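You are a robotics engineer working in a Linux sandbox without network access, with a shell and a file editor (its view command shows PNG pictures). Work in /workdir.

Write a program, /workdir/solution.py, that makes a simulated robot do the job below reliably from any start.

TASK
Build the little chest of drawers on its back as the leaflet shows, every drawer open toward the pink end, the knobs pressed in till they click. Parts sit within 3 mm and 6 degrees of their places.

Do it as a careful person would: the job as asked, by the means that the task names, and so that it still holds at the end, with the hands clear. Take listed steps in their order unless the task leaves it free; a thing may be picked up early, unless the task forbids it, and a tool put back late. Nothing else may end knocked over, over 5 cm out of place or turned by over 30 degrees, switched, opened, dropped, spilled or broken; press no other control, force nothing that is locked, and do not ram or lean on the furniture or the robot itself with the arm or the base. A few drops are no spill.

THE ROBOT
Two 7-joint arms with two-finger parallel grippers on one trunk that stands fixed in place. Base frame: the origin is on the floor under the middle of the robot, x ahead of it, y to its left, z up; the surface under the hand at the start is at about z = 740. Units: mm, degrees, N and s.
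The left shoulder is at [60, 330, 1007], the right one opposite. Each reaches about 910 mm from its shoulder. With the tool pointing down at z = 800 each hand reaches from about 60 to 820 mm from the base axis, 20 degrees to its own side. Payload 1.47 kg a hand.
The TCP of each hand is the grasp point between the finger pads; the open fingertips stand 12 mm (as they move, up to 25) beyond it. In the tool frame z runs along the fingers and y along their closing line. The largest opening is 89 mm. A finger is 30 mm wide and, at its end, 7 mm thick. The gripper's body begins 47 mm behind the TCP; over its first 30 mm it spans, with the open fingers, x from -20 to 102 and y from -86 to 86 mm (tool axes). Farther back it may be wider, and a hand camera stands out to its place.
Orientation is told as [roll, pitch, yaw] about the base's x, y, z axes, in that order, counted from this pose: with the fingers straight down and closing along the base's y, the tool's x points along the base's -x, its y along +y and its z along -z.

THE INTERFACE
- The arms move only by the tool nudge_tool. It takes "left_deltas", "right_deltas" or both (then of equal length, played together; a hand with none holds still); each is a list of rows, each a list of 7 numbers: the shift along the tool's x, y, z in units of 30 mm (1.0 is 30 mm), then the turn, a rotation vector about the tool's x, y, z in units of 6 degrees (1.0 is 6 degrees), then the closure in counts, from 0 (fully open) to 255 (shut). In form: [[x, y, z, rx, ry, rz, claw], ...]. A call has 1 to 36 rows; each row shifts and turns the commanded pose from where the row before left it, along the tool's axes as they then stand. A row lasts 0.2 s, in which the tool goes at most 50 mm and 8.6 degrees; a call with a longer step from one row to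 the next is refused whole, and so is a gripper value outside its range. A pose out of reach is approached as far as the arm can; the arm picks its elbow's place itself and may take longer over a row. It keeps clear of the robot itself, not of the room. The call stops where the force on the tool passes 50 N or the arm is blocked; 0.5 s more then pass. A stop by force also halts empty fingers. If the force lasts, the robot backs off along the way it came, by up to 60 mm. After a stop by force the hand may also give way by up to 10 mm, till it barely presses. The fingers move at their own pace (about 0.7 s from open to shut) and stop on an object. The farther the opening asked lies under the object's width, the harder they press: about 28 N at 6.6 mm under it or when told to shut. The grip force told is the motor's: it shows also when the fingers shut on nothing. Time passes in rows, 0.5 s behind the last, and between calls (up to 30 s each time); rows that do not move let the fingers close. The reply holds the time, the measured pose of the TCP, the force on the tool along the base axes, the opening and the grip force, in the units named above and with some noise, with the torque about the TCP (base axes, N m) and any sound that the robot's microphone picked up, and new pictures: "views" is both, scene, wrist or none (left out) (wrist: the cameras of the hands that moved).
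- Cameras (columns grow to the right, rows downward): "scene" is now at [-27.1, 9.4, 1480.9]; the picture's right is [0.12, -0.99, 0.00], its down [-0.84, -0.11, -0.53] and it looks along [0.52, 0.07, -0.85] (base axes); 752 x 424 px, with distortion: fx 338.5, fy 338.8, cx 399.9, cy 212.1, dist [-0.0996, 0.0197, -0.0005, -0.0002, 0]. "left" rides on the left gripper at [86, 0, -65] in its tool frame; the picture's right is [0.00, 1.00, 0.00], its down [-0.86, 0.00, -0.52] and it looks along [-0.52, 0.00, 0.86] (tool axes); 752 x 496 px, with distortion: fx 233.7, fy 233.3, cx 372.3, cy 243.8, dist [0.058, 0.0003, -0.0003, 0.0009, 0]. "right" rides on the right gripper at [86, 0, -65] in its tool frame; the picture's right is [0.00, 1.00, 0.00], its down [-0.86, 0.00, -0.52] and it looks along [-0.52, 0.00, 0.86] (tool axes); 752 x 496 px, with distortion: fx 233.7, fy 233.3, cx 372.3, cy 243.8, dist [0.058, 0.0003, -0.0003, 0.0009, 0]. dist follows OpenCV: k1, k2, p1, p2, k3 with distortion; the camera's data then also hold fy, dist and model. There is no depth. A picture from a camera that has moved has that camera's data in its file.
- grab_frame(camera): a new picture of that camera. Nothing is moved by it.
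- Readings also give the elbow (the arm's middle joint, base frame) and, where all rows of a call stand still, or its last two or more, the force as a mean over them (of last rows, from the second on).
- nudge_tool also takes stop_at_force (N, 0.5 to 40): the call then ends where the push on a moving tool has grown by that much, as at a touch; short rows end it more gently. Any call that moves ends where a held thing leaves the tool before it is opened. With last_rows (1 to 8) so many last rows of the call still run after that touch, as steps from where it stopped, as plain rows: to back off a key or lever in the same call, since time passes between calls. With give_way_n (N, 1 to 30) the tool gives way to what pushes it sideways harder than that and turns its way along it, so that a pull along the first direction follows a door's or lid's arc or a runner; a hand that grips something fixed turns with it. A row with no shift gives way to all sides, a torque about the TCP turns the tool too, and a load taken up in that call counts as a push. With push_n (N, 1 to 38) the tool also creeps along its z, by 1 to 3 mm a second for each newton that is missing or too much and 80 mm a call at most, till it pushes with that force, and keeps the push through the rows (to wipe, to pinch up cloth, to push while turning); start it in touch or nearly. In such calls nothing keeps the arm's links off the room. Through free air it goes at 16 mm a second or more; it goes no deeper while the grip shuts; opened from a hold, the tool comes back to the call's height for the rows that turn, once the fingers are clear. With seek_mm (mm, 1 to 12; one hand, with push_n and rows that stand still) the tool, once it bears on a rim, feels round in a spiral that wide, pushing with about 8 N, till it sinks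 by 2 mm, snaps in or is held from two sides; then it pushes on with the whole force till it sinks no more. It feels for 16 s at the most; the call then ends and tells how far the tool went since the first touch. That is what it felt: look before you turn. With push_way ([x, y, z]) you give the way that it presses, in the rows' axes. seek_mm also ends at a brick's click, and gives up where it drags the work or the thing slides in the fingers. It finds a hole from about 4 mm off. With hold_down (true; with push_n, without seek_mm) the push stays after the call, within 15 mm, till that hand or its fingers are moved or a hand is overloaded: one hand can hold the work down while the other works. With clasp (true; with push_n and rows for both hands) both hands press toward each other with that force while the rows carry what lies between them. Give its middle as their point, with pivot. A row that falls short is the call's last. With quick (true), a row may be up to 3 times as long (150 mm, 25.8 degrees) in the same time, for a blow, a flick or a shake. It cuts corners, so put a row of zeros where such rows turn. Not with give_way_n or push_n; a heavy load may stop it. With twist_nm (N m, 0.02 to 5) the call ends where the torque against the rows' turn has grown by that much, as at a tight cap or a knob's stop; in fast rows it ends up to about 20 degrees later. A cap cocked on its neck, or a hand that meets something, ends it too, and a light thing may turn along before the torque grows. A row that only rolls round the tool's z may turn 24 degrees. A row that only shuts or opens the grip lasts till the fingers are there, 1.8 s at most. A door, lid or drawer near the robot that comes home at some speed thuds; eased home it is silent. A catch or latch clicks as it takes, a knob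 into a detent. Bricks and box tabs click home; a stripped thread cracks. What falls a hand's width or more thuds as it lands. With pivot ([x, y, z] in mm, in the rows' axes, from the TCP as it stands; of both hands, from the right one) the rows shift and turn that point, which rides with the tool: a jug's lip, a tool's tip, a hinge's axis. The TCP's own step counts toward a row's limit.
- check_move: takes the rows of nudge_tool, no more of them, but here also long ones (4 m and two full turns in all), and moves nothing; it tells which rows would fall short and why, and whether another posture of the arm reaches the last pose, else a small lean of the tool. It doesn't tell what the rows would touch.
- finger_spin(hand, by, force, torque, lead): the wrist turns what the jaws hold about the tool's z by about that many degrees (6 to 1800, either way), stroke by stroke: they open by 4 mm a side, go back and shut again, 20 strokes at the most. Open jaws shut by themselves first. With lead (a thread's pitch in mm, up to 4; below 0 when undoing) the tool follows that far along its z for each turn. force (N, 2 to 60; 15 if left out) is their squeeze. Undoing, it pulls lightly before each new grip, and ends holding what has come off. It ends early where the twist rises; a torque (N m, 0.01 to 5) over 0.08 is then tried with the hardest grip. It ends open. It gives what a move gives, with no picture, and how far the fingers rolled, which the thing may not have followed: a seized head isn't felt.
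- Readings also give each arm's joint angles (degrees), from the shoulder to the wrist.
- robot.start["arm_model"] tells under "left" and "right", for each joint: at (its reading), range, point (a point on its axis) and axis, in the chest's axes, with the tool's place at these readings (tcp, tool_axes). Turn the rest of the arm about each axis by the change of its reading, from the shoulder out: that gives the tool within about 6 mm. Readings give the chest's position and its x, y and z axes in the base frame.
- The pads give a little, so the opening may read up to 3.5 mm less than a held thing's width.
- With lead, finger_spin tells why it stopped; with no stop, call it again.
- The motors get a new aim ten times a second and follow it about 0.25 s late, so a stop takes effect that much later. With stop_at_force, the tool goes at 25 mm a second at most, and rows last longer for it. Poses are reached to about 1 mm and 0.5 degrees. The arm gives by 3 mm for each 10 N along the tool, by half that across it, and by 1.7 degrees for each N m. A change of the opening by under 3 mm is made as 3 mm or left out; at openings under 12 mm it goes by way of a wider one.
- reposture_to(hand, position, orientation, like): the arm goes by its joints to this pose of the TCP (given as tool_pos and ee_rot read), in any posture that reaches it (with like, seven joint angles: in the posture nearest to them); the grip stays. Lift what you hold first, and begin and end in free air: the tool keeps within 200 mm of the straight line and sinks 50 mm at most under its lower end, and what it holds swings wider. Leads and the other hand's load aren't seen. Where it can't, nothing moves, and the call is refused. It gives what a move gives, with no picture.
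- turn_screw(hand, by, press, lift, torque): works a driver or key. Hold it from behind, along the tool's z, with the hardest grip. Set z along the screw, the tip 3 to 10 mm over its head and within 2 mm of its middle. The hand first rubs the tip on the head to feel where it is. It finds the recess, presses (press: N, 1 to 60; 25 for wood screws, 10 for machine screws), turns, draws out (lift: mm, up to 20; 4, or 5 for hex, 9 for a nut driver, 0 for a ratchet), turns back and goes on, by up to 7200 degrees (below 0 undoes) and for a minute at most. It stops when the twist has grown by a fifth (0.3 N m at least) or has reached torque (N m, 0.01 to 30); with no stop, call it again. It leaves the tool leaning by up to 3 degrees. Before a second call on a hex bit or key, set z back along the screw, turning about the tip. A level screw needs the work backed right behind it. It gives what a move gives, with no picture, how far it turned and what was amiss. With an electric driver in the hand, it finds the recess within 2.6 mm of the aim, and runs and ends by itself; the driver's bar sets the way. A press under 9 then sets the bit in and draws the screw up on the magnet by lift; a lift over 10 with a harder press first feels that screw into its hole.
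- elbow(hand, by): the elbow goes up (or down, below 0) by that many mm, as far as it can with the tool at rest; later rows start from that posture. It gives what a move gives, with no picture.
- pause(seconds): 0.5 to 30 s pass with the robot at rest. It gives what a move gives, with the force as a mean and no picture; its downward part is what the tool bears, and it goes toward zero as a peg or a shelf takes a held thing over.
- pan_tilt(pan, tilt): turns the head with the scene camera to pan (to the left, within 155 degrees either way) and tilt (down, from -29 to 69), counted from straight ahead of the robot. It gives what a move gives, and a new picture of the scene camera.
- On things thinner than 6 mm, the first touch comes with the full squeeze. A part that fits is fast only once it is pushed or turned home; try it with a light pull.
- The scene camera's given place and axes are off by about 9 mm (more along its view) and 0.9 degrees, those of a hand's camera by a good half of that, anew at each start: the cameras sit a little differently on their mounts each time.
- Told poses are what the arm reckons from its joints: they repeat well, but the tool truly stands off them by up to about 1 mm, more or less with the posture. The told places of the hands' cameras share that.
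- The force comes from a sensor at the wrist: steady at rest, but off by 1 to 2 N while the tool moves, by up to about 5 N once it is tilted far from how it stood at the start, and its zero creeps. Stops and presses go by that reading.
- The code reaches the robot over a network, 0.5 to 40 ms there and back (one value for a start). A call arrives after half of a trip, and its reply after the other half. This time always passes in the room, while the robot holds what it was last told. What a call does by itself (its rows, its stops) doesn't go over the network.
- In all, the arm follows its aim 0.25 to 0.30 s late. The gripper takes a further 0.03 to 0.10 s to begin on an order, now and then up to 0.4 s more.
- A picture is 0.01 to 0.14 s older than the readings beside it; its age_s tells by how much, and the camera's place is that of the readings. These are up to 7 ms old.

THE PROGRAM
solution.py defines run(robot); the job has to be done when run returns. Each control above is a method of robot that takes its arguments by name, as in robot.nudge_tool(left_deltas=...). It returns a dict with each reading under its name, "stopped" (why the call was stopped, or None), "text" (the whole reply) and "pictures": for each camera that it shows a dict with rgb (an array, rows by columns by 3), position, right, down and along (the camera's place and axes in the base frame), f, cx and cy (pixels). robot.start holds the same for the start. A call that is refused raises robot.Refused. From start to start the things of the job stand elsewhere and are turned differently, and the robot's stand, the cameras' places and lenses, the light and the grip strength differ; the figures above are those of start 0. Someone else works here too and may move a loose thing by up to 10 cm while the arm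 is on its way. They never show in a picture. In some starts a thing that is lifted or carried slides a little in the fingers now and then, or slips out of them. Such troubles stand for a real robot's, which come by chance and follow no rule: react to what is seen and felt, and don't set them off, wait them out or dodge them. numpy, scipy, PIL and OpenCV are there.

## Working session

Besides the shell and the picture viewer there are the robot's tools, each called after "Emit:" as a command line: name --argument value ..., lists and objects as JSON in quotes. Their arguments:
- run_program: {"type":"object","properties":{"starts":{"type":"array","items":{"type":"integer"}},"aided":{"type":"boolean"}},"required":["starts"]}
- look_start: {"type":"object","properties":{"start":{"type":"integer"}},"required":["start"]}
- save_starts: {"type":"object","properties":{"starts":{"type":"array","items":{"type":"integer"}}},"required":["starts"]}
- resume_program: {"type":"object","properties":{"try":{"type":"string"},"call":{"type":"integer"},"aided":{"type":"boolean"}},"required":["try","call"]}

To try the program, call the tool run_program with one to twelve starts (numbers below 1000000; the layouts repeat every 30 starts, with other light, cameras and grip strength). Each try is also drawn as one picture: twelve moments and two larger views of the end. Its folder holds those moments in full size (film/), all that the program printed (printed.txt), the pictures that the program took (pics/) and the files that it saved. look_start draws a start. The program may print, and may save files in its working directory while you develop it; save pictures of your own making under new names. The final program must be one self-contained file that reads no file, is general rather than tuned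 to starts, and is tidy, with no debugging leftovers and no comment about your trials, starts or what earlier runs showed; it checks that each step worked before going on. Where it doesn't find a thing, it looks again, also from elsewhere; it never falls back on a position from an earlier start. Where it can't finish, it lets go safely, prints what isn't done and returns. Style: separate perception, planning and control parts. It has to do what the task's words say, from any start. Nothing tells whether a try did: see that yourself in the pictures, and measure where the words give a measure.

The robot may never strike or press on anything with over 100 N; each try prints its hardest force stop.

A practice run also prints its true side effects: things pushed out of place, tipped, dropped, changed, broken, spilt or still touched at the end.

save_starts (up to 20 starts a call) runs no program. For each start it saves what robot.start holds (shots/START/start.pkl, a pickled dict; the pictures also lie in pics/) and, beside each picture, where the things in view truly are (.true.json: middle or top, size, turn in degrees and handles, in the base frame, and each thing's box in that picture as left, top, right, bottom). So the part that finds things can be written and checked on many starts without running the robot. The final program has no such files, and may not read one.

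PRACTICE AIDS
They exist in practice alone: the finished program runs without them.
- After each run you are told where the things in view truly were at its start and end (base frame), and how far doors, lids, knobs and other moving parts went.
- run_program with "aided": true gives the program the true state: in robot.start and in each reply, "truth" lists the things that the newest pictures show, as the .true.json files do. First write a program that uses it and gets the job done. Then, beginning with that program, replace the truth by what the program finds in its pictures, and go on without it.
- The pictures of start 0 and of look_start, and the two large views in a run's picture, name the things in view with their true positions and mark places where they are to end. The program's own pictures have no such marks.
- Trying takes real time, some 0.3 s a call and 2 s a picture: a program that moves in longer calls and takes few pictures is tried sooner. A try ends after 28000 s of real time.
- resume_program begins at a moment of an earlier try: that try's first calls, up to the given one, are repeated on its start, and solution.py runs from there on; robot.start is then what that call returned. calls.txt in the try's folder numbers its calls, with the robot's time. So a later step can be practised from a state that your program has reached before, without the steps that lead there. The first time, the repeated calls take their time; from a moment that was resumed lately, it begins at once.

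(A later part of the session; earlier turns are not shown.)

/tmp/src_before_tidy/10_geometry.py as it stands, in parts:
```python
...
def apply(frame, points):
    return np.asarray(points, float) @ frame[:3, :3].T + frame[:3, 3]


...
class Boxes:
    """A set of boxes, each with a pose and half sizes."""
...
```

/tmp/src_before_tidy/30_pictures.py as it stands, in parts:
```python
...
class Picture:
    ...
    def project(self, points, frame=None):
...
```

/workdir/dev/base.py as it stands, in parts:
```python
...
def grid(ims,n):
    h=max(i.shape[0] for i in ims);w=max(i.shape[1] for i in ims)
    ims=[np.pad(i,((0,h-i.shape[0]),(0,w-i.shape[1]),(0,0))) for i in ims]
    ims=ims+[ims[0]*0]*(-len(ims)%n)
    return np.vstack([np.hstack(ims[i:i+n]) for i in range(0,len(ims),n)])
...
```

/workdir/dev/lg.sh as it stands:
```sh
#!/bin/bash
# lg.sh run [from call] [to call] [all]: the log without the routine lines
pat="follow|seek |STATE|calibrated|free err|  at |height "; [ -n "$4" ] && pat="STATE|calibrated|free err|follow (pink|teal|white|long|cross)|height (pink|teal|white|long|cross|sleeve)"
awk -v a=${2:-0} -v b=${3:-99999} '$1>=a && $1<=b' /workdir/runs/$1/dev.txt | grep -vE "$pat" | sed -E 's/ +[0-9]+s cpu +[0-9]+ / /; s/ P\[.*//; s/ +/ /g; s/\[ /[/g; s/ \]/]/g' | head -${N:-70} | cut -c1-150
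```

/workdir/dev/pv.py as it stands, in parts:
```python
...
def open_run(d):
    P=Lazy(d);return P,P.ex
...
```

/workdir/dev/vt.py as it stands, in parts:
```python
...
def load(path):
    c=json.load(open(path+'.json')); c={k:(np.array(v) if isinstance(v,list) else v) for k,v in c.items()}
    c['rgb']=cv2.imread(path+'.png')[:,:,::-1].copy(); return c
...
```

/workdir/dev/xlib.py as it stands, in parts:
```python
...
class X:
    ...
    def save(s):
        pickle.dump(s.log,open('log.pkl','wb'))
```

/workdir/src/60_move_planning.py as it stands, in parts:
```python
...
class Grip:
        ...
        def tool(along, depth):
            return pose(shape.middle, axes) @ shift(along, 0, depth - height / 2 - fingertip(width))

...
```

View /workdir/runs/052_start133/film.png

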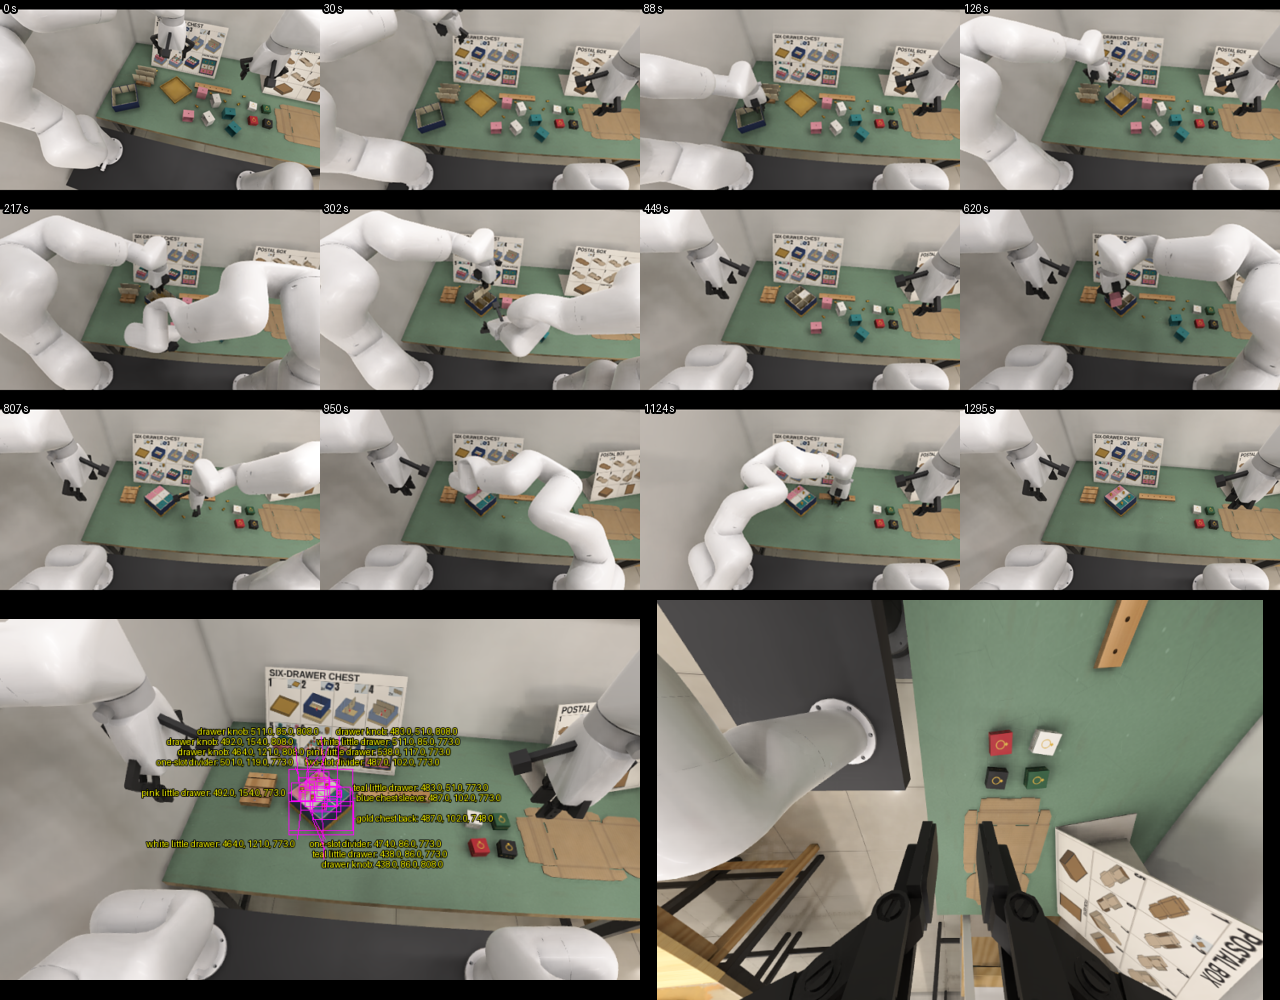

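View /workdir/runs/052_start134/film.png

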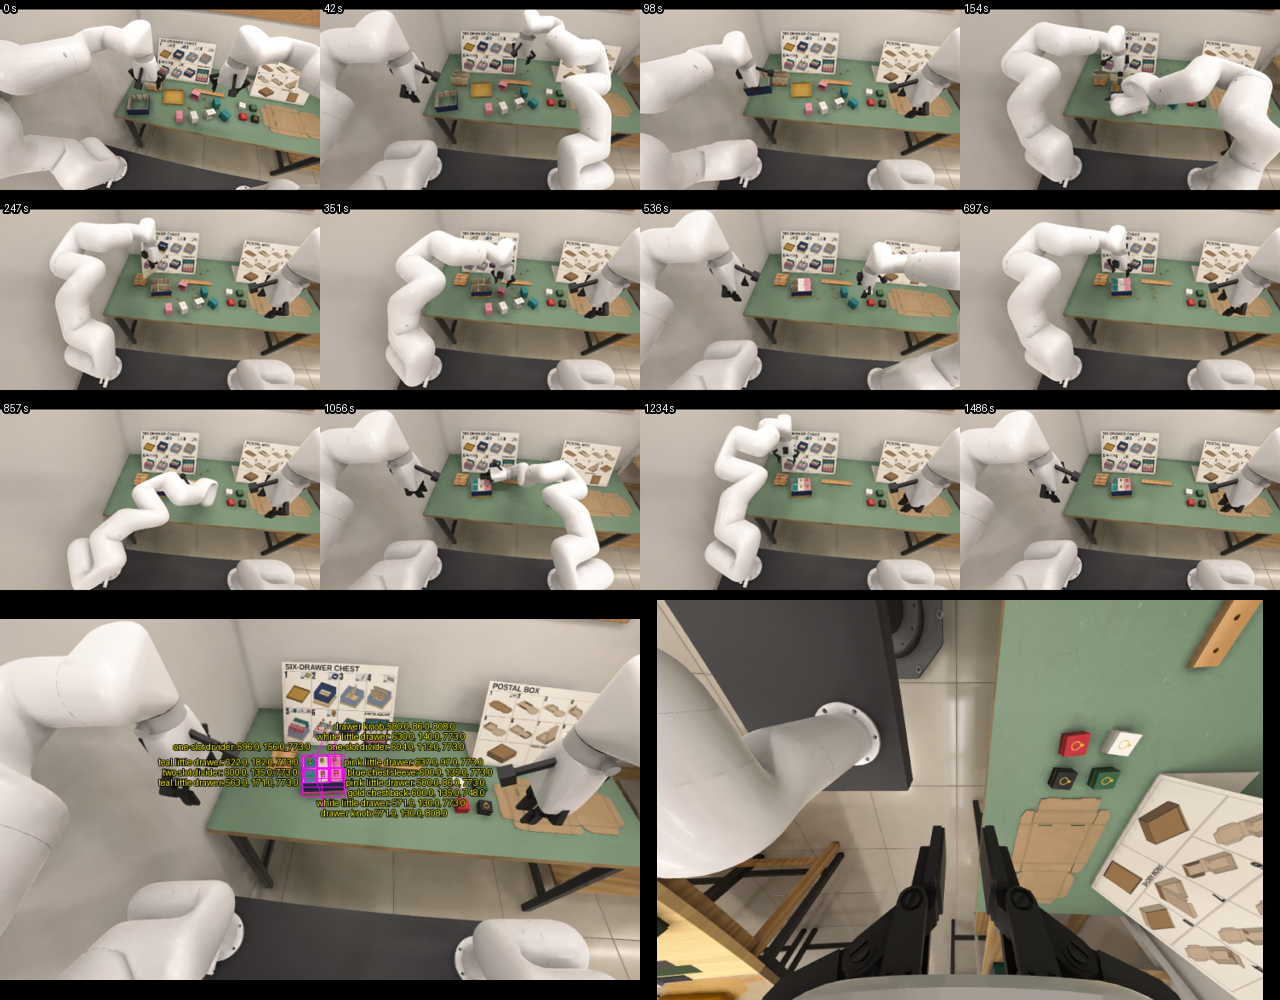

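```bash
cd /workdir && cat src/50_motion_planning.py src/35_room.py
```

```text
# ======================================================================================
# Planning: room for the hand and the arm, postures, and routes between them
# ======================================================================================

HAND_DOWN = np.diag([-1.0, 1.0, -1.0])


def tool_down(x, y, z, yaw):
    return flat_pose(x, y, z, yaw) @ pose(axes=HAND_DOWN)


def backed(tool, distance):
    return tool @ shift(z=-distance)


def vantage(point, yaw, height, slant):
    """The tool's pose at that height over the table for a picture of a point, seen with that slope from upright."""
    return tool_down(point[0], point[1], TABLE + height, yaw) @ shift(x=slant * (height + 35) - 86)


def posture_cost(joints):
    """Prefers a raised elbow and joints well inside their ranges."""
    def beyond(values, limit):
        return np.maximum(values - limit, 0)

    q = joints.T
    return ((q[2] / 60) ** 2 + (beyond(np.abs(q[0]), 70) / 40) ** 2 + (beyond(np.abs(q[6]), 135) / 15) ** 2
            + (beyond(np.abs(q[4]), 140) / 20) ** 2 + (beyond(-q[5], 60) / 20) ** 2 + (beyond(q[5], 125) / 20) ** 2
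            + (beyond(q[3], 150) / 15) ** 2 + (beyond(-q[3], -50) / 20) ** 2 + (beyond(-q[1], 45) / 25) ** 2)


class MotionPlanner:
    """Answers where a hand fits, how its arm can stand there, and how it gets there.

    `parking` holds each arm's joint angles for waiting."""

    def __init__(self, world, hands):
        self.world, self.hands = world, hands
        self.parking, self._dice = {}, np.random.default_rng(0)

    def room_for(self, shape, frame, skip=(), clutter=True):
        """How far a shape at that pose keeps from everything but the table and the things skipped."""
        points = apply(frame, shape.skin)
        if points[:, 2].min() < TABLE - 0.5:
            return points[:, 2].min() - TABLE
        near = [t for t in self.world.things
                if t not in skip and not t.lost and np.linalg.norm(t.middle - frame[:3, 3]) < 260]
        room = self.world.distance(points, self.world.solids(skip, near=frame[:3, 3]), clutter).min()
        if near:
            room = min(room, shape.boxes.moved(frame).distance(np.concatenate([t.skin for t in near])).min())
        return room

    def room_for_hand(self, tools, opening, skip=(), clutter=True):
        return min(self.room_for(hand_shape(round(opening)), tool, skip, clutter) for tool in tools)

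    def room_aloft(self, tools, opening, skip):
        """The hand's room where a part may also have been moved under it unseen."""
        lowest = apply_each(np.array(tools), hand_shape(round(opening)).skin)[..., 2].min()
        return min(self.room_for_hand(tools, opening, skip), lowest - TABLE - DEPTH)

    def other(self, hand):
        return self.hands[1 - self.hands.index(hand)]

    @staticmethod
    def _outline(tools, opening, cargo):
        """Points on the hand and its cargo for each of the tool's poses."""
        points = hand_shape(round(opening)).skin[::5]
        if cargo is not None:
            points = np.vstack([points, apply(cargo[1], cargo[0].shape.hull.surface(30.0))])
        return apply_each(tools, points)

    def room_for_arm(self, hand, joints, opening, cargo=None, whole=False):
        """For rows of joint angles: the arm's distance from the room and the robot; if `whole`, the hand's too."""
        tools, balls = hand.arm.body(joints)
        radii = ARM_BALLS[:, 4]
        outline = self._outline(tools, opening, cargo)
        solids = self.world.solids([h.load for h in self.hands] + [cargo and cargo[0]], coarse=True)
        room = (np.minimum(self.world.distance(balls, solids), balls[:, :, 2] - TABLE) - radii).min(1)
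        if whole:
            room = np.minimum(room, np.minimum(self.world.distance(outline, solids), outline[:, :, 2] - TABLE).min(1))

        def apart(points, sizes, others, other_sizes):
            distances = np.linalg.norm(points[:, :, None] - others[:, None], axis=3)
            return (distances - np.reshape(sizes, (-1, 1)) - other_sizes).min((1, 2))

        other = self.other(hand)
        other_tool, other_balls = other.arm.body(other.joints if whole else self.parking.get(other, other.joints))
        other_hand = hand_shape(round(other.opening)).boxes.moved(other_tool[0]) + STAND
        if other.load is not None:
            other_hand += other.load.shape.hull.moved(other_tool[0] @ other.grip)
        rooms = [room, apart(balls, radii, other_balls, radii), apart(outline, 0, other_balls, radii),
                 apart(outline, 0, balls[:, :8], radii[:8]), apart(balls[:, 9:], radii[9:], balls[:, :2], radii[:2]),
                 other_hand.distance(outline.reshape(-1, 3)).reshape(len(tools), -1).min(1),
                 (other_hand.distance(balls[:, 2:].reshape(-1, 3)).reshape(len(tools), -1) - radii[2:]).min(1)]
        return np.min(rooms, 0)

    def stance(self, hand, tools, opening=WIDEST, cargo=None, beside=False):
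        """The best posture at the first pose from which the arm goes straight on to the others, and its cost.

        The other arm is taken to be parked, unless this one is to stand `beside` it."""
        if np.linalg.norm(tools[-1][:3, 3] - hand.arm.shoulder) > 920:
            return None, math.inf
        options = [hand.arm.postures(tool) for tool in tools]
        if not all(len(o) for o in options):
            return None, math.inf
        first = options[0][np.argsort(posture_cost(options[0]))[:160:2]]
        cost, current = np.zeros(len(first)), first
        for others in [first] + options[1:]:
            jumps = np.linalg.norm(current[:, None] - others[None], axis=2)
            current = others[jumps.argmin(1)]
            room = self.room_for_arm(hand, current, opening, cargo, beside)
            cost = np.maximum(cost, posture_cost(current) + (np.maximum(50 - room, 0) / 18) ** 2)
            cost[(room < 10) | (jumps.min(1) > 70)] = math.inf
        best = np.argmin(cost + np.linalg.norm(first - hand.joints, axis=1) / 400)
        return (first[best], cost[best]) if cost[best] < 12 else (None, math.inf)

    def lookout(self, hand, point, yaw, height, slant):
        """The tool's pose nearest to that vantage which the arm reaches with ease; None if there is none."""
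        for share, swing in itertools.product(np.arange(0, 0.6, 0.06), (0, 25, -25)):
            tool = vantage(point + share * (hand.arm.shoulder - point), yaw + swing, height, slant)
            if self.room_for_hand([tool], WIDEST) > 30 and self.stance(hand, [tool])[1] < 3:
                return tool
        return None

    def side_view(self, hand, board, leaning):
        """The posture from which the hand's camera sees the face of a board in the other hand; None if there is none.

        A hand that leans toward the board brings its camera nearer than one that hangs beside it."""
        best = None, 6.0
        for swing, side in itertools.product((0, 25, -25, 50, -50)[:3 if leaning else 5], (90, -90)):
            yaw = yaw_of(board.pose) + side + swing
            beside = tool_down(*board.middle[:2], TABLE + 115, yaw) @ shift(x=-120 - 1.3 * abs(swing))
            near = [beside @ turn(y=62), beside @ shift(x=-25) @ turn(y=45)]
            for tool in near if leaning else [vantage(board.middle, yaw, height, 1.4) for height in (160, 200)]:
                if self.room_for_hand([tool], WIDEST, [board]) > 20:
                    joints, cost = self.stance(hand, [tool], beside=True)
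                    best = min(best, (joints, cost + abs(swing) / 25), key=lambda option: option[1])
        return best[0]

    def toucher(self, point):
        """The hand and the tool's pose for touching a point from above with the shut fingertips."""
        tools = [tool_down(*point, yaw) @ shift(z=-fingertip(0)) for yaw in range(0, 360, 30)]

        def cost(hand, tool):
            room = self.room_for_hand([raised(tool, 20)], 0)
            return self.stance(hand, [raised(tool, 60), tool], 0)[1] + max(20 - room, 0)

        return min(itertools.product(self.hands, tools), key=lambda option: cost(*option))

    def route(self, hand, goal, attempt=0):
        """Postures that lead the arm by its joints to the goal, clear of everything; None if none is found."""
        start, cargo = hand.joints, hand.cargo
        ends = self.room_for_arm(hand, np.array([start, goal]), hand.opening, cargo, True)

        def steps(a, b, size):
            return np.linspace(a, b, int(np.abs(b - a).max() / size) + 2)

        def free(stops):
            path = np.concatenate([steps(a, b, 4.0) for a, b in zip(stops, stops[1:])])
            away = [np.abs(path - end).max(1) for end in (start, goal)]
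            needed = np.min([np.full(len(path), 22.0)] + [e - 3 + 0.5 * a for e, a in zip(ends, away)], 0)
            return (self.room_for_arm(hand, path, hand.opening, cargo, True) > needed).all()

        def lifted(joints, height):
            options = hand.arm.postures(raised(hand.arm.body(joints)[0][0], height))
            return options[np.linalg.norm(options - joints, axis=1).argmin()] if len(options) else joints

        def candidates():
            yield []
            for height in (60, 140):
                yield [lifted((start + goal) / 2, height)]
                yield [lifted(start, height), lifted(goal, height)]
            low, high = hand.arm.limits[:, 0] + 12, hand.arm.limits[:, 1] - 12
            for k in range(150):
                middle = np.clip((start + goal) / 2 + self._dice.normal(0, 12 + k / 5, 7), low, high)
                yield [lifted(start, 60), middle, lifted(goal, 60)] if k % 2 else [middle]

        for vias in itertools.islice(candidates(), attempt, None):
            stops = [start] + vias + [goal]
            if free(stops):
                return [q for a, b in zip(stops, stops[1:]) for q in steps(a, b, 100.0)[1:]]
        return None

# ======================================================================================
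# Perception: the room
# ======================================================================================

LEAFLET_LEAN, LEAFLET_LENGTH = 29.0, 345.0
CLUTTER_HEIGHT = 42.0


class Grid:
    """Square cells over the table, indexed [x, y]."""

    def __init__(self, cell, x=(160.0, 1000.0), y=(-640.0, 680.0)):
        self.cell, self.origin = cell, np.array([x[0], y[0]])
        self.xs, self.ys = np.arange(x[0], x[1] + cell / 2, cell), np.arange(y[0], y[1] + cell / 2, cell)

    @staticmethod
    def around(centre, reach, cell):
        reach = math.ceil(reach / cell) * cell
        return Grid(cell, (centre[0] - reach, centre[0] + reach), (centre[1] - reach, centre[1] + reach))

    def at(self, height):
        xs, ys = np.meshgrid(self.xs, self.ys, indexing="ij")
        return np.stack([xs, ys, np.full(xs.shape, height)], -1)


def tally(pictures, points, paints, boxes):
    """For each point: in how many pictures it has one of the paints, and how many have it in open view."""
    results = [p.witness(points, paints, p.open_pixels(boxes)) for p in pictures]
    return np.sum(results, 0)


def leaflet_over(cells):
    """A box for a leaning card, from the points of the table that it hides. Their near edge is its foot."""
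    front = np.array([min(cells[cells[:, 1] == y], key=lambda cell: cell[0]) for y in np.unique(cells[:, 1])])
    front = front[front[:, 0] < front[:, 0].min() + 45]
    slope = np.clip(stats.theilslopes(front[:, 0], front[:, 1])[0], -0.15, 0.15) if len(front) > 1 else 0
    frame = flat_pose(0, 0, TABLE, -math.degrees(math.atan(slope)))
    depths, sides, _ = apply(inverse(frame), cells).T
    sides = sides[depths < depths.min() + 20]
    card = Boxes.spanning((0, 400, sides.min() - 5, sides.max() + 5, -100, LEAFLET_LENGTH))
    return card.moved(frame @ shift(x=depths.min() - 8) @ turn(y=LEAFLET_LEAN))


def measure_room(pictures):
    """The table's extent (x0, x1, y0, y1), and boxes for the walls and the leaflets that stand on it."""
    grid = Grid(4.0)
    points = grid.at(TABLE)
    bare = ndimage.binary_opening(tally(pictures, points, ["table"], Boxes())[0] > 0.9, np.ones((3, 3)))
    xs, ys = grid.xs[bare.sum(1) > 25], grid.ys[bare.sum(0) > 25]
    if not len(xs) or not len(ys):
        return None, Boxes()
    extent = xs[0], xs[-1], ys[0], ys[-1]
    fixtures = Boxes.spanning((-600, 1500, ys[-1], ys[-1] + 300, 0, 2500), (xs[-1], xs[-1] + 300, -1500, 1500, 0, 2500))
    paper = (tally(pictures, points, ["white"], Boxes())[0] > 0.9) & ~bare
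    paper = ndimage.binary_fill_holes(ndimage.binary_closing(paper, np.ones((3, 3)))) & ~bare
    paper &= (points[..., 0] > xs[0] + 100) & (points[..., 0] < xs[-1] - 20) & (points[..., 1] < ys[-1] - 20)
    labels, count = ndimage.label(ndimage.binary_opening(paper, np.ones((15, 30))))
    for label in range(1, count + 1):
        fixtures += leaflet_over(points[ndimage.binary_dilation(labels == label, iterations=4, mask=paper)])
    return extent, fixtures


def distances_to(mask):
    """For each cell of a stack of layers: how many cells away the nearest set one is."""
    squares = np.full(mask.shape, 1e6, np.float32)
    for k in np.flatnonzero(mask.any((1, 2))):
        flat = cv2.distanceTransform((~mask[k]).astype(np.uint8), cv2.DIST_L2, cv2.DIST_MASK_PRECISE) ** 2
        for n, layer in enumerate(squares):
            np.minimum(layer, flat + int(n - k) ** 2, out=layer)
    return np.sqrt(squares, out=squares)


class Clutter:
    """Whatever else stands on the table, as a field of distances. Space is free where bare table shows through it."""

    def __init__(self, pictures, world):
        self.grid, self.levels = Grid(2.0), np.arange(0, CLUTTER_HEIGHT + 1, 2.0)
        self.seen = np.zeros((len(self.grid.xs), len(self.grid.ys)), np.float16)
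        self.bare = np.zeros(self.levels.shape + self.seen.shape, np.float16)
        self.add(pictures, world)

    def add(self, pictures, world):
        """Takes in more pictures; they have to show the things where the world now has them."""
        points, known = self.grid.at(TABLE), world.solids().grown(2.5)
        table = world.on_table(points) & np.array([world.fixtures.distance(row) > 0 for row in points])
        for picture in pictures:
            mask, doubtful = picture.open_pixels(known), table.copy()
            for level, count in zip(self.levels, self.bare):
                doubtful &= count < 0.6
                bare, seen = picture.witness(points[doubtful] + level * UP, ["table"], mask)
                count[doubtful] += bare
                self.seen[doubtful] += seen * (level == 0)
        filled = ndimage.binary_opening((self.bare[0] < 0.6) & (self.seen > 0.9), np.ones((3, 3)))
        solid = np.pad(np.logical_and.accumulate(self.bare < 0.6) & filled, ((0, 14), (0, 0), (0, 0)))
        depths, cells = distances_to(~solid)[solid], distances_to(solid)
        cells[solid] = 1 - depths
        self.field = np.moveaxis(self.grid.cell * (cells - 0.5), 0, 2)

    def distance(self, points):
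        cells = (points - (*self.grid.origin, TABLE)) / self.grid.cell
        inside = np.clip(cells, 0, np.array(self.field.shape) - 1)
        return (ndimage.map_coordinates(self.field, inside.T, order=1)
                + np.maximum(cells[:, 2] - inside[:, 2], 0) * self.grid.cell * 0.8)
```

```bash
cd /workdir && awk '$1>=70 && $1<=180' runs/052_start133/calls.txt | grep -i repost | cut -c1-260; N=40 dev/lg.sh 052_start133 90 180 all | grep -E " at |FAIL|STOP|PLAN"; cat dev/x_log.py | head -120; head -3 dev/tmp_t1.py
```

```text
73 141.1 s reposture_to
75 160.4 s reposture_to
76 163.2 s reposture_to
77 165.3 s reposture_to
91 216.7 s reposture_to
92 218.8 s reposture_to
93 220.8 s reposture_to
94 223.2 s reposture_to
95 225.5 s reposture_to
98 231.2 s reposture_to
108 244.1 s reposture_to
110 246.2 s reposture_to
111 248.4 s reposture_to
112 250.6 s reposture_to
113 252.9 s reposture_to
127 273.9 s reposture_to
128 276.1 s reposture_to
129 278.2 s reposture_to
130 279.2 s reposture_to
131 281.4 s reposture_to
141 294.2 s reposture_to
143 297.5 s reposture_to
144 299.7 s reposture_to
145 301.9 s reposture_to
159 323.4 s reposture_to
160 325.5 s reposture_to
161 327.7 s reposture_to
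162 330.1 s reposture_to
165 334.6 s reposture_to
166 336.9 s reposture_to
168 340.2 s reposture_to
170 344.1 s reposture_to
172 347.2 s reposture_to
173 349.2 s reposture_to
175 351.9 s reposture_to
176 353.8 s reposture_to
177 355.7 s reposture_to
179 359.6 s reposture_to
 90 p27 FAILED the right arm has no free way back
 97 p28 PLAN build in cross divider [526.89 299.27 775.99] left g0 c0.0 place [0. -21.5] 0
 98 p28 at left [526. 278. 873.] q[10. 6. -4. 126. 1. 47. -84.]
 108 p30 at left [514. 103. 910.] q[23. 10. 4. 114. -1. 56. -12.]
 126 p35 PLAN build in cross divider [562.06 298.95 776.04] left g0 c0.0 place [0. 21.5] 0
 131 p35 at left [563. 278. 873.] q[4. 14. 2. 116. -1. 51. -84.]
 141 p37 at left [487. 70. 910.] q[32. 9. -1. 116. 0. 55. -8.]
 175 p47 STOP reposture_to stopped (right hand): the force on the tool passed its limit at 65 N (the readings are from after the stop); the commanded 
 175 p47 FAILED the right arm was stopped on its way: stopped (right hand): the force on the tool passed its limit at 65 N (the readings are from afte

import time as _time, traceback as _tb
_out=open('dev.txt','w');_state={'rig':None,'n':0,'truth':None,'job':None};SNAP=[]
def note(*a):
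    r=_state['rig'];_out.write('%4d %4.0fs cpu%4.0f p%-3d '%(_state['n'],r.readings['time_s'] if r else 0,_time.process_time(),len(LOG)-1)+' '.join(str(x) for x in a)+'\n');_out.flush()
def vec(F): return np.r_[F[:3,3],rotation_vector(F)]
def short(s): return None if not s else s[:75]
_call=Rig.call
def call(self,control,**k):
    _state['rig']=self;_state['n']+=1
    try: r=_call(self,control,**k)
    except Failed as e: _state['n']-=1;note('REFUSED',str(e)[25:90],k.get('hand') and self.readings[k['hand']+'_joint angles'],np.round(k.get('like',0)),np.round(k.get('position',0)),np.round(k.get('orientation',0)));raise
    t=r.get('truth')
    if t: _state['truth']=t['things'] if isinstance(t,dict) else t
    h=re.findall(r"^heard: (.*)",r.get('text',''),re.M)
    if h: note('HEARD',h)
    h=re.findall(r'^(.*(?:leant|struck|rammed|touched|bump).*)$',r.get('text',''),re.M)
    if h: note('LEANT',h)
    if r.get('stopped') and 'as much as was asked' not in r['stopped']: note('STOP',control,r['stopped'][:160])
    return r
Rig.call=call
def terr(thing,F=None):
    F=thing.pose if F is None else F
    try: c=[t for t in truth_things(_state['truth'] or []) if t.kind==thing.kind and t.colour==thing.colour]
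    except Exception: return ''
    if not c: return ''
    m=apply(F,thing.shape.middle);t=min(c,key=lambda t:np.linalg.norm(t.middle-m))
    return 'terr %s %.1f'%(m-t.middle,wrap(yaw_of(F)-yaw_of(t.pose),360 if thing.kind=='drawer' else 180) if thing.kind!='knob' else gap(F,t.pose)[1])
def wrapm(cls,name,fmt,before=None):
    f=getattr(cls,name)
    def g(self,*a,**k):
        b=before(self,*a,**k) if before else None
        r=f(self,*a,**k)
        s=fmt(self,r,b,*a,**k)
        if s: note(s)
        return r
    setattr(cls,name,g)
def snap(tag):
    j=_state['job'];SNAP.append((len(LOG)-1,tag,[(t.kind,t.colour,t.pose.copy(),t.place,t.lost) for t in j.world.things]))
_fit0=Tracker._fit
def _fit1(self,*a,**k):
    r=_fit0(self,*a,**k);_state['merit']=r[1];return r
Tracker._fit=_fit1
wrapm(Tracker,'follow',lambda s,r,b,t,p:(snap('follow'),f'follow {t} {r} m{_state["merit"]:.2f} d{gap(b,t.pose)[0]:.1f}/{gap(b,t.pose)[1]:.1f} {terr(t)} {_state.pop("uneven","")}')[1],lambda s,t,p:t.pose.copy())
wrapm(Tracker,'seek',lambda s,r,b,t,*a:(snap('seek'),f'seek {t} {r} {t.middle} up{t.pose[2,:3]} {terr(t)}')[1])
wrapm(Tracker,'held_pose',lambda s,r,b,t,p,o:(snap('held'),f'held{len(p)} {t} d{vec(shift(z=-15)@inverse(p[0].tool)@r@inverse(b)@p[0].tool@shift(z=15))} {terr(t,r)}')[1],lambda s,t,p,o:t.pose.copy())
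wrapm(Tracker,'height_over_seat',lambda s,r,b,t,p:f'height {t} {r}')
def _pl(s,r,b,t,*a):
    if r is None: return 'PLAN none' if t else None
    G=GRIPS[r.thing.kind]
    return f'PLAN {r.action} {r.thing} {r.thing.middle} {r.hand.side} g{G.index(r.grip) if r.grip in G else "-"} c{r.cost:.1f} '+(f'place {r.place[:2,3]} {yaw_of(r.place):.0f}' if r.place is not None else f'spot {r.spot[:3,3]}')+(f' HANDOVER g{G.index(r.second)}' if r.second else '')
wrapm(MovePlanner,'next_move',_pl);wrapm(MovePlanner,'onward',_pl)
_ff=Tracker._fit_freely
def _ff1(self,*a):
    r=_ff(self,*a);_state.setdefault('free',[]).append(round(float(r[1]),2));return r
Tracker._fit_freely=_ff1
wrapm(Tracker,'seek_anyhow',lambda s,r,b,t,p,n,re:(snap('anyhow'),f'anyhow {t} {r} {t.middle} up{t.pose[2,:3]} {terr(t)} P{[x.index for x in p]} near{n.round()} {_state.pop("free",0)}')[1])
_fu=face_unevenness
def face_unevenness(p,F,side,sc):
    r=_fu(p,F,side,sc)
    if r is not None: _state.setdefault('uneven',set()).add(round(r,3))
    return r
def _mv(s,r,b,*t,**k):
    if 'stop_at_force' in k: return f'  guard {k["stop_at_force"]} {"stop" if r else "free"} err{err(s,t[-1])} F{s.force}'
wrapm(Hand,'move',_mv)
wrapm(Hand,'press',lambda s,r,b,f,**k:f'  press {f} {k} d{s.tool[:3,3]-b} F{s.force}',lambda s,*a,**k:s.tool[:3,3])
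wrapm(Hand,'set_opening',lambda s,r,b,o:f'  shut {s.opening} g{s._reading("finger_force")}' if o<b-3 and (o==0 or s._reading('finger_force')>3) else None,lambda s,o:s.opening)
wrapm(Scout,'travel',lambda s,r,b,h,t,*a,**k:f'  at {h.side} {t[:3,3].round()} q{h.joints.round()}' if a else None)
_cal=calibrate_on_holes
def calibrate_on_holes(p,d):
    r=_cal(p,d);note('calibrated',r,[vec(c.correction) for c in dict.fromkeys(x.camera for x in p)]);return r
_F=Failed.__init__
def _Fi(self,m):
    _F(self,m)
    if 'was refused' not in m: note('FAILED',m[:200]);snap('failed')
Failed.__init__=_Fi
_J=Job.__init__
def _Ji(self,robot): _J(self,robot);_state['job']=self
Job.__init__=_Ji
STATES={}
def cams_of(j): return dict(scene=j.rig.head,left=j.rig.hands[0].camera,right=j.rig.hands[1].camera)
def save_state(j):
    w=j.world;m=j.scout.motion
    STATES[_state['n']]=dict(things=[(t.kind,t.colour,t.pose.copy(),t.place,t.lost) for t in w.things],cams={k:(c.correction,c.table_colour) for k,c in cams_of(j).items()},
        hands=[(h.aim,h.claw,m.parking[h]) for h in j.rig.hands],nviews=len(CL)-1,readings={k:v for k,v in j.rig.readings.items() if k not in('pictures','truth')})
CL=[]
wrapm(Clutter,'add',lambda s,r,b,*a:CL.append((np.packbits(s.bare>0.6),s.seen.copy())))
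def plain_views(j): return CL
_st=Job._step
def _step(self,*a,**k):
    if all(h.load is None for h in self.rig.hands): save_state(self);note('STATE',_state['n'])
    try: return _st(self,*a,**k)
    except (ArithmeticError,ValueError,cv2.error): note('Error',_tb.format_exc());raise
Job._step=_step
if 'RESUME' in globals():
    _S=pickle.load(open(f'/workdir/runs/{RESUME[0]}/state.pkl','rb'));_R=_S['states'][RESUME[1]];_state['n']=RESUME[2]
    _Ri=Rig.__init__
    def _Ri2(self,robot):
        class W:
            start=_R['readings'];Refused=robot.Refused
            def __getattr__(s,k): return getattr(robot,k)
        _Ri(self,W());_state['rig']=self
    Rig.__init__=_Ri2
    def _restore(self):
        j=_state['job'];w=j.world;cams=cams_of(j)
        for t,(k,c,F,pl,lost) in zip(w.things,_R['things']): t.pose,t.place,t.lost=F,pl,lost
        if not any(x[0]=='rack' for x in _R['things']):
            D=[F for k,c,F,pl,lost in _S['states'][min(_S['states'])]['things'] if k in DIVIDERS];w.rack.pose=flat_pose(*np.mean(D,0)[:2,3],TABLE,yaw_of(D[0]));w.rack.lost=False
        w.extent=_S['extent'];w.fixtures=Boxes(*_S['fixtures'])
        for h,(aim,claw,park) in zip(j.rig.hands,_R['hands']): h.aim,h.claw=aim,claw;self.motion.parking[h]=park
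        for k,c in cams.items(): c.correction,c.table_colour=_R['cams'][k]
        c=w.clutter=Clutter([],w);b,c.seen=_S['views'][_R['nviews']];c.bare[:]=np.unpackbits(b)[:c.bare.size].reshape(c.bare.shape)
        w.clutter.add([],w)
    Scout.survey=_restore
_stage0=Job._stage
def _stage1(self,kind):
    if 'RESUME' in globals() and not self.world.loose(kind) and not _state.get('began'): return True
    _state['began']=True
    return _stage0(self,kind) and kind!=globals().get('STOP_AFTER')
Job._stage=_stage1
exec(open('/workdir/dev/pv.py').read().split("if __name__")[0]+"class FR:"+open('/workdir/dev/pv.py').read().split("class FR:")[1])
for run,i in (('018_start4',25),('023_start4',7),('023_start4',25)):
    P,w,mo,pl=offline(run,i)
```

```bash
cd /workdir && cat dev/pv.py; sed -n 120,140p dev/x_log.py; cat dev/x_common.py | head -50; ls runs/052_start133 runs/052_start133/pics | head -30; awk '$1>=150 && $1<=182' runs/052_start133/calls.txt | cut -c1-200; N=40 dev/lg.sh 052_start133 158 190 all
```

```text
# usage: pv.py run idx[,idx..] [k] [crop x0,y0,x1,y1] [noov]
exec(open('dev/base.py').read())
class Lazy:
    def __init__(s,d):
        s.log,s.ex=pickle.load(open(d+'/log.pkl','rb'));s.files=[];k=0
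        files=[(f[:-5],np.array(json.load(open(f))['position'])) for f in sorted(glob.glob(d+'/pics/*.json'),key=lambda f:(int(os.path.basename(f).split('_')[0]),f)) if 'true' not in f]
        for e in s.log:
            c=[i for i,(f,p) in enumerate(files) if np.abs(p-e['position']).max()<.06 and (i>=k or 'pics/000' in f)]
            s.files.append(files[c[0]][0] if c else None);k=max(k,c[0]+1) if c else k
        try: s.cams=list(pickle.load(open(d+'/state.pkl','rb'))['states'].values())[0]['cams']
        except Exception: s.cams={}
    def __len__(s): return len(s.log)
    def __getitem__(s,i):
        e,f=s.log[i],s.files[i];c=Camera();c.correction=e['correction'];name=f.split('_')[-1]
        if name in s.cams: c.table_colour=s.cams[name][1]
        p=Picture(vt.load(f),c,e['tool'],Boxes(*e['screens']));p.name=name;p.file=f;p.index=i;return p
def open_run(d):
    P=Lazy(d);return P,P.ex
def world_at(ex,i,first=False):
    s=[x for x in ex['snap'] if x[0]<=i];s=s[-1] if not first else [x for x in ex['snap'] if x[0]>=i][0]
    w=World();w.things=[];w.extent=ex['extent'];w.fixtures=Boxes(*ex['fixtures'])
    for k,c,F,pl,lost in s[2]: t=Thing(k,F,c,lost);t.place=pl;w.things.append(t)
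    w.rack=(w.find('rack') or [w.rack])[0]
    return w
if __name__=='__main__' and len(sys.argv)>2 and sys.argv[0].endswith('pv.py'):
    P,ex=open_run('runs/'+sys.argv[1]);k=int(sys.argv[3]) if len(sys.argv)>3 else 1;box=[int(v) for v in sys.argv[4].split(',')] if len(sys.argv)>4 and ',' in sys.argv[4] else None;ims=[]
    for i in map(int,sys.argv[2].split(',')):
        w=world_at(ex,i);p=P[i];it=[] if 'noov' in sys.argv else [(t.shape,t.pose,w.solids([t]).grown(-.2)) if t.kind!='knob' else apply(t.pose,[(0,0,0),(0,0,-17.5)]) for t in w.things if not t.lost]
        ims.append(overlay(p,it,k,box,0.8))
    vt.save('v/a.png',grid(ims,min(len(ims),max(1,1600//ims[0].shape[1]))))
class FR:
    def __init__(s,st): s.start=st
def offline(d,i,first=False):
    P,ex=open_run('runs/'+d);w=world_at(ex,i,first);n=int(d.split('start')[1])%30
    rig=Rig(FR(pickle.load(open(f'shots/{n}/start.pkl','rb'))));mo=MotionPlanner(w,rig.hands)
    if ex['clutter'] is not None: w.clutter=Clutter.__new__(Clutter);w.clutter.grid=Grid(2.0);w.clutter.field=ex['clutter'].astype(np.float32)
    for h in rig.hands: mo.parking[h]=mo.stance(h,[tool_down(290,h.arm.shoulder[1]*.97,TABLE+350,math.copysign(90,h.arm.shoulder[1]))])[0]
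    return P,w,mo,MovePlanner(w,mo)
Job._stage=_stage1
_run=run
def run(robot):
    try: _run(robot)
    except Exception: note(_tb.format_exc());print('EXC',_tb.format_exc()[-300:])
    finally:
        w=_state['job'].world;note('END',__import__('resource').getrusage(0).ru_maxrss//1000,'MB',[str(t) for t in w.things if t.place is None])
        pickle.dump(dict(states=STATES,views=plain_views(_state['job']),extent=w.extent,fixtures=(w.fixtures.frames,w.fixtures.halves)),open('state.pkl','wb'))
        dump_log(dict(snap=SNAP,extent=w.extent,fixtures=(w.fixtures.frames,w.fixtures.halves),clutter=None if w.clutter is None else w.clutter.field.astype(np.float16)))

import pickle
np.set_printoptions(suppress=True,precision=2,linewidth=200)
KINDS={'gold chest back':'back','blue chest sleeve':'sleeve','two-slot divider':'long divider','one-slot divider':'cross divider','drawer knob':'knob'}
def truth_things(items):
    out=[]
    for t in items:
        c=np.array(t['centre'],float);n=t['name']
        if n=='drawer knob':
            a=rotation((0,0,t['yaw']))[:,0];F=pose(c-6.5*a,np.array([UP,np.cross(-a,UP),-a]).T);out.append(Thing('knob',F))
        elif n in KINDS or n.endswith('little drawer'):
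            k=KINDS.get(n,'drawer');out.append(Thing(k,flat_pose(c[0],c[1],c[2]-t['size'][2]/2,t['yaw']),n.split()[0] if k=='drawer' else None))
    return out
def truth_world(items):
    w=World();w.things=[];seen=set()
    for t in truth_things(items):
        key=tuple(np.round(t.middle))
        if key not in seen: seen.add(key);w.things.append(t)
    l=w.find('long divider');x0,y0=l[0].pose[:2,3] if l else (489,300)
    w.fixtures=Boxes.spanning((-400,1400,y0+180,y0+400,0,2500),(x0+39,x0+79,y0-520,y0-302,740,752))+Boxes.spanning((0,200,-203,203,0,290)).moved(shift(x0+130,y0-142,740)@turn(y=25))
    return w
def travel(pl,h,target,also=()):
    q,c=pl.stance(h,[target,*also],h.opening,h.cargo)
    if q is None: print('no stance',h.side,target[:3,3]);return False
    r=pl.route(h,q)
    if r is None: print('no route');return False
    t0=h.rig.readings['time_s']
    for k,j in enumerate(r):
        s=h.reposture(j,target if k==len(r)-1 else None)
        if s or np.abs(h.joints-j).max()>4: print('  rep',s,j,h.joints-j)
    print(h.side,'at',target[:3,3],'q',np.round(q),'cost %.1f'%c,'n',len(r),'dt %.1f'%(h.rig.readings['time_s']-t0))
    return True
def err(h,T=None):
    T=h.aim if T is None else T
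    return np.r_[h.tool[:3,3]-T[:3,3],rotation_vector(h.tool[:3,:3]@T[:3,:3].T)]
LOG=[]
_init=Picture.__init__
def _logged(self,data,camera,tool=None,screens=None):
    _init(self,data,camera,tool,screens);self.index=len(LOG)
    LOG.append(dict(position=np.array(data['position']),tool=tool,screens=(self.screens.frames,self.screens.halves),correction=camera.correction.copy()))
def dump_log(extra=None): pickle.dump((LOG,extra),open('log.pkl','wb'))
Picture.__init__=_logged
runs/052_start133:
calls.txt
dev.txt
film
film.png
log.pkl
pics
printed.txt
solution.py
state.pkl

runs/052_start133/pics:
000_left.json
000_left.png
000_right.json
000_right.png
000_scene.json
000_scene.png
005_scene.json
005_scene.png
007_left.json
007_left.png
010_left.json
010_left.png
014_left.json
014_left.png
016_left.json
016_left.png
019_left.json
019_left.png
150 307.0 s nudge_tool
151 308.6 s nudge_tool
152 310.3 s nudge_tool
153 314.5 s nudge_tool
154 315.8 s nudge_tool
155 317.7 s nudge_tool
156 319.1 s nudge_tool
157 320.0 s nudge_tool
158 320.8 s nudge_tool
159 323.4 s reposture_to
160 325.5 s reposture_to
161 327.7 s reposture_to
162 330.1 s reposture_to
163 331.5 s nudge_tool
164 332.2 s nudge_tool
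165 334.6 s reposture_to
166 336.9 s reposture_to
167 337.6 s nudge_tool
168 340.2 s reposture_to
169 341.2 s pan_tilt
170 344.1 s reposture_to
171 344.9 s nudge_tool
172 347.2 s reposture_to
173 349.2 s reposture_to
174 350.0 s nudge_tool
175 351.9 s reposture_to
176 353.8 s reposture_to
177 355.7 s reposture_to
178 356.7 s pan_tilt
179 359.6 s reposture_to
180 361.1 s nudge_tool
181 362.9 s reposture_to
182 364.7 s reposture_to
 158 p42 follow sleeve True m0.87 d0.3/0.2 terr [0.27 0.1 -0.01] -0.2 
 167 p44 follow sleeve True m0.74 d0.5/0.2 terr [0.02 -0.34 -0.] -0.0 
 175 p47 STOP reposture_to stopped (right hand): the force on the tool passed its limit at 65 N (the readings are from after the stop); the commanded 
 175 p47 FAILED the right arm was stopped on its way: stopped (right hand): the force on the tool passed its limit at 65 N (the readings are from afte
 186 p51 anyhow white drawer True [327.79 -103.23 769.8] up[-0. 0. 1.] terr [-0.21 -2.23 -0.2] 0.1
```

```bash
cd /workdir && head -1 dev/tmp_t1.py > dev/hdr.py && cat dev/hdr.py - > dev/t2.py <<'E'
for run in sorted(glob.glob('runs/052_*')):
    P,ex=open_run(run);print(run,ex['extent'])
    F,H=ex['fixtures']
    for f,h in zip(F[2:],H[2:]):
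        print('  foot',apply(f,[(-h[0],-h[1],-h[2]+100),(-h[0],h[1],-h[2]+100)]).round().tolist())
P,ex=open_run('runs/052_start133')
for i in (45,46,47): print(i,P[i].name,None if P[i].tool is None else P[i].tool[:3,3])
B=Boxes(ex['fixtures'][0][2:],ex['fixtures'][1][2:])
ims=[]
for i in (3,10,46,47):
    p=P[i];im=np.ascontiguousarray(vt.load(p.file)['rgb']).copy()
    for f,h in zip(B.frames,B.halves):
        c=apply(f,[(-h[0],-h[1],-h[2]+100),(-h[0],h[1],-h[2]+100),(-h[0],h[1],h[2]),(-h[0],-h[1],h[2])])
        for a,b in zip(c,np.roll(c,1,0)):
            for u in p.project(np.linspace(a,b,60)):
                if np.isfinite(u).all() and abs(u).max()<3000: cv2.circle(im,(int(u[0]),int(u[1])),1,(255,0,0),-1)
    ims.append(cv2.copyMakeBorder(im,0,496-im.shape[0],0,0,0))
vt.save('v/a.png',grid(ims,2))
E
python3 dev/t2.py
```

```text
runs/052_start130 (np.float64(308.0), np.float64(944.0), np.float64(-640.0), np.float64(536.0))
  foot [[727.0, -35.0, 740.0], [700.0, 400.0, 740.0]]
  foot [[784.0, -509.0, 740.0], [784.0, -371.0, 740.0]]
runs/052_start131 (np.float64(260.0), np.float64(892.0), np.float64(-640.0), np.float64(484.0))
  foot [[660.0, -80.0, 740.0], [674.0, 358.0, 740.0]]
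runs/052_start132 (np.float64(308.0), np.float64(952.0), np.float64(-640.0), np.float64(588.0))
  foot [[688.0, -489.0, 740.0], [688.0, -319.0, 740.0]]
  foot [[689.0, 41.0, 740.0], [720.0, 479.0, 740.0]]
runs/052_start133 (np.float64(204.0), np.float64(848.0), np.float64(-640.0), np.float64(488.0))
  foot [[618.0, -125.0, 740.0], [632.0, 306.0, 740.0]]
runs/052_start134 (np.float64(360.0), np.float64(996.0), np.float64(-640.0), np.float64(488.0))
  foot [[777.0, -109.0, 740.0], [763.0, 324.0, 740.0]]
45 scene None
46 right [ 722.9 -384.1  973.5]
47 right [ 709.5 -512.5  960.2]
```

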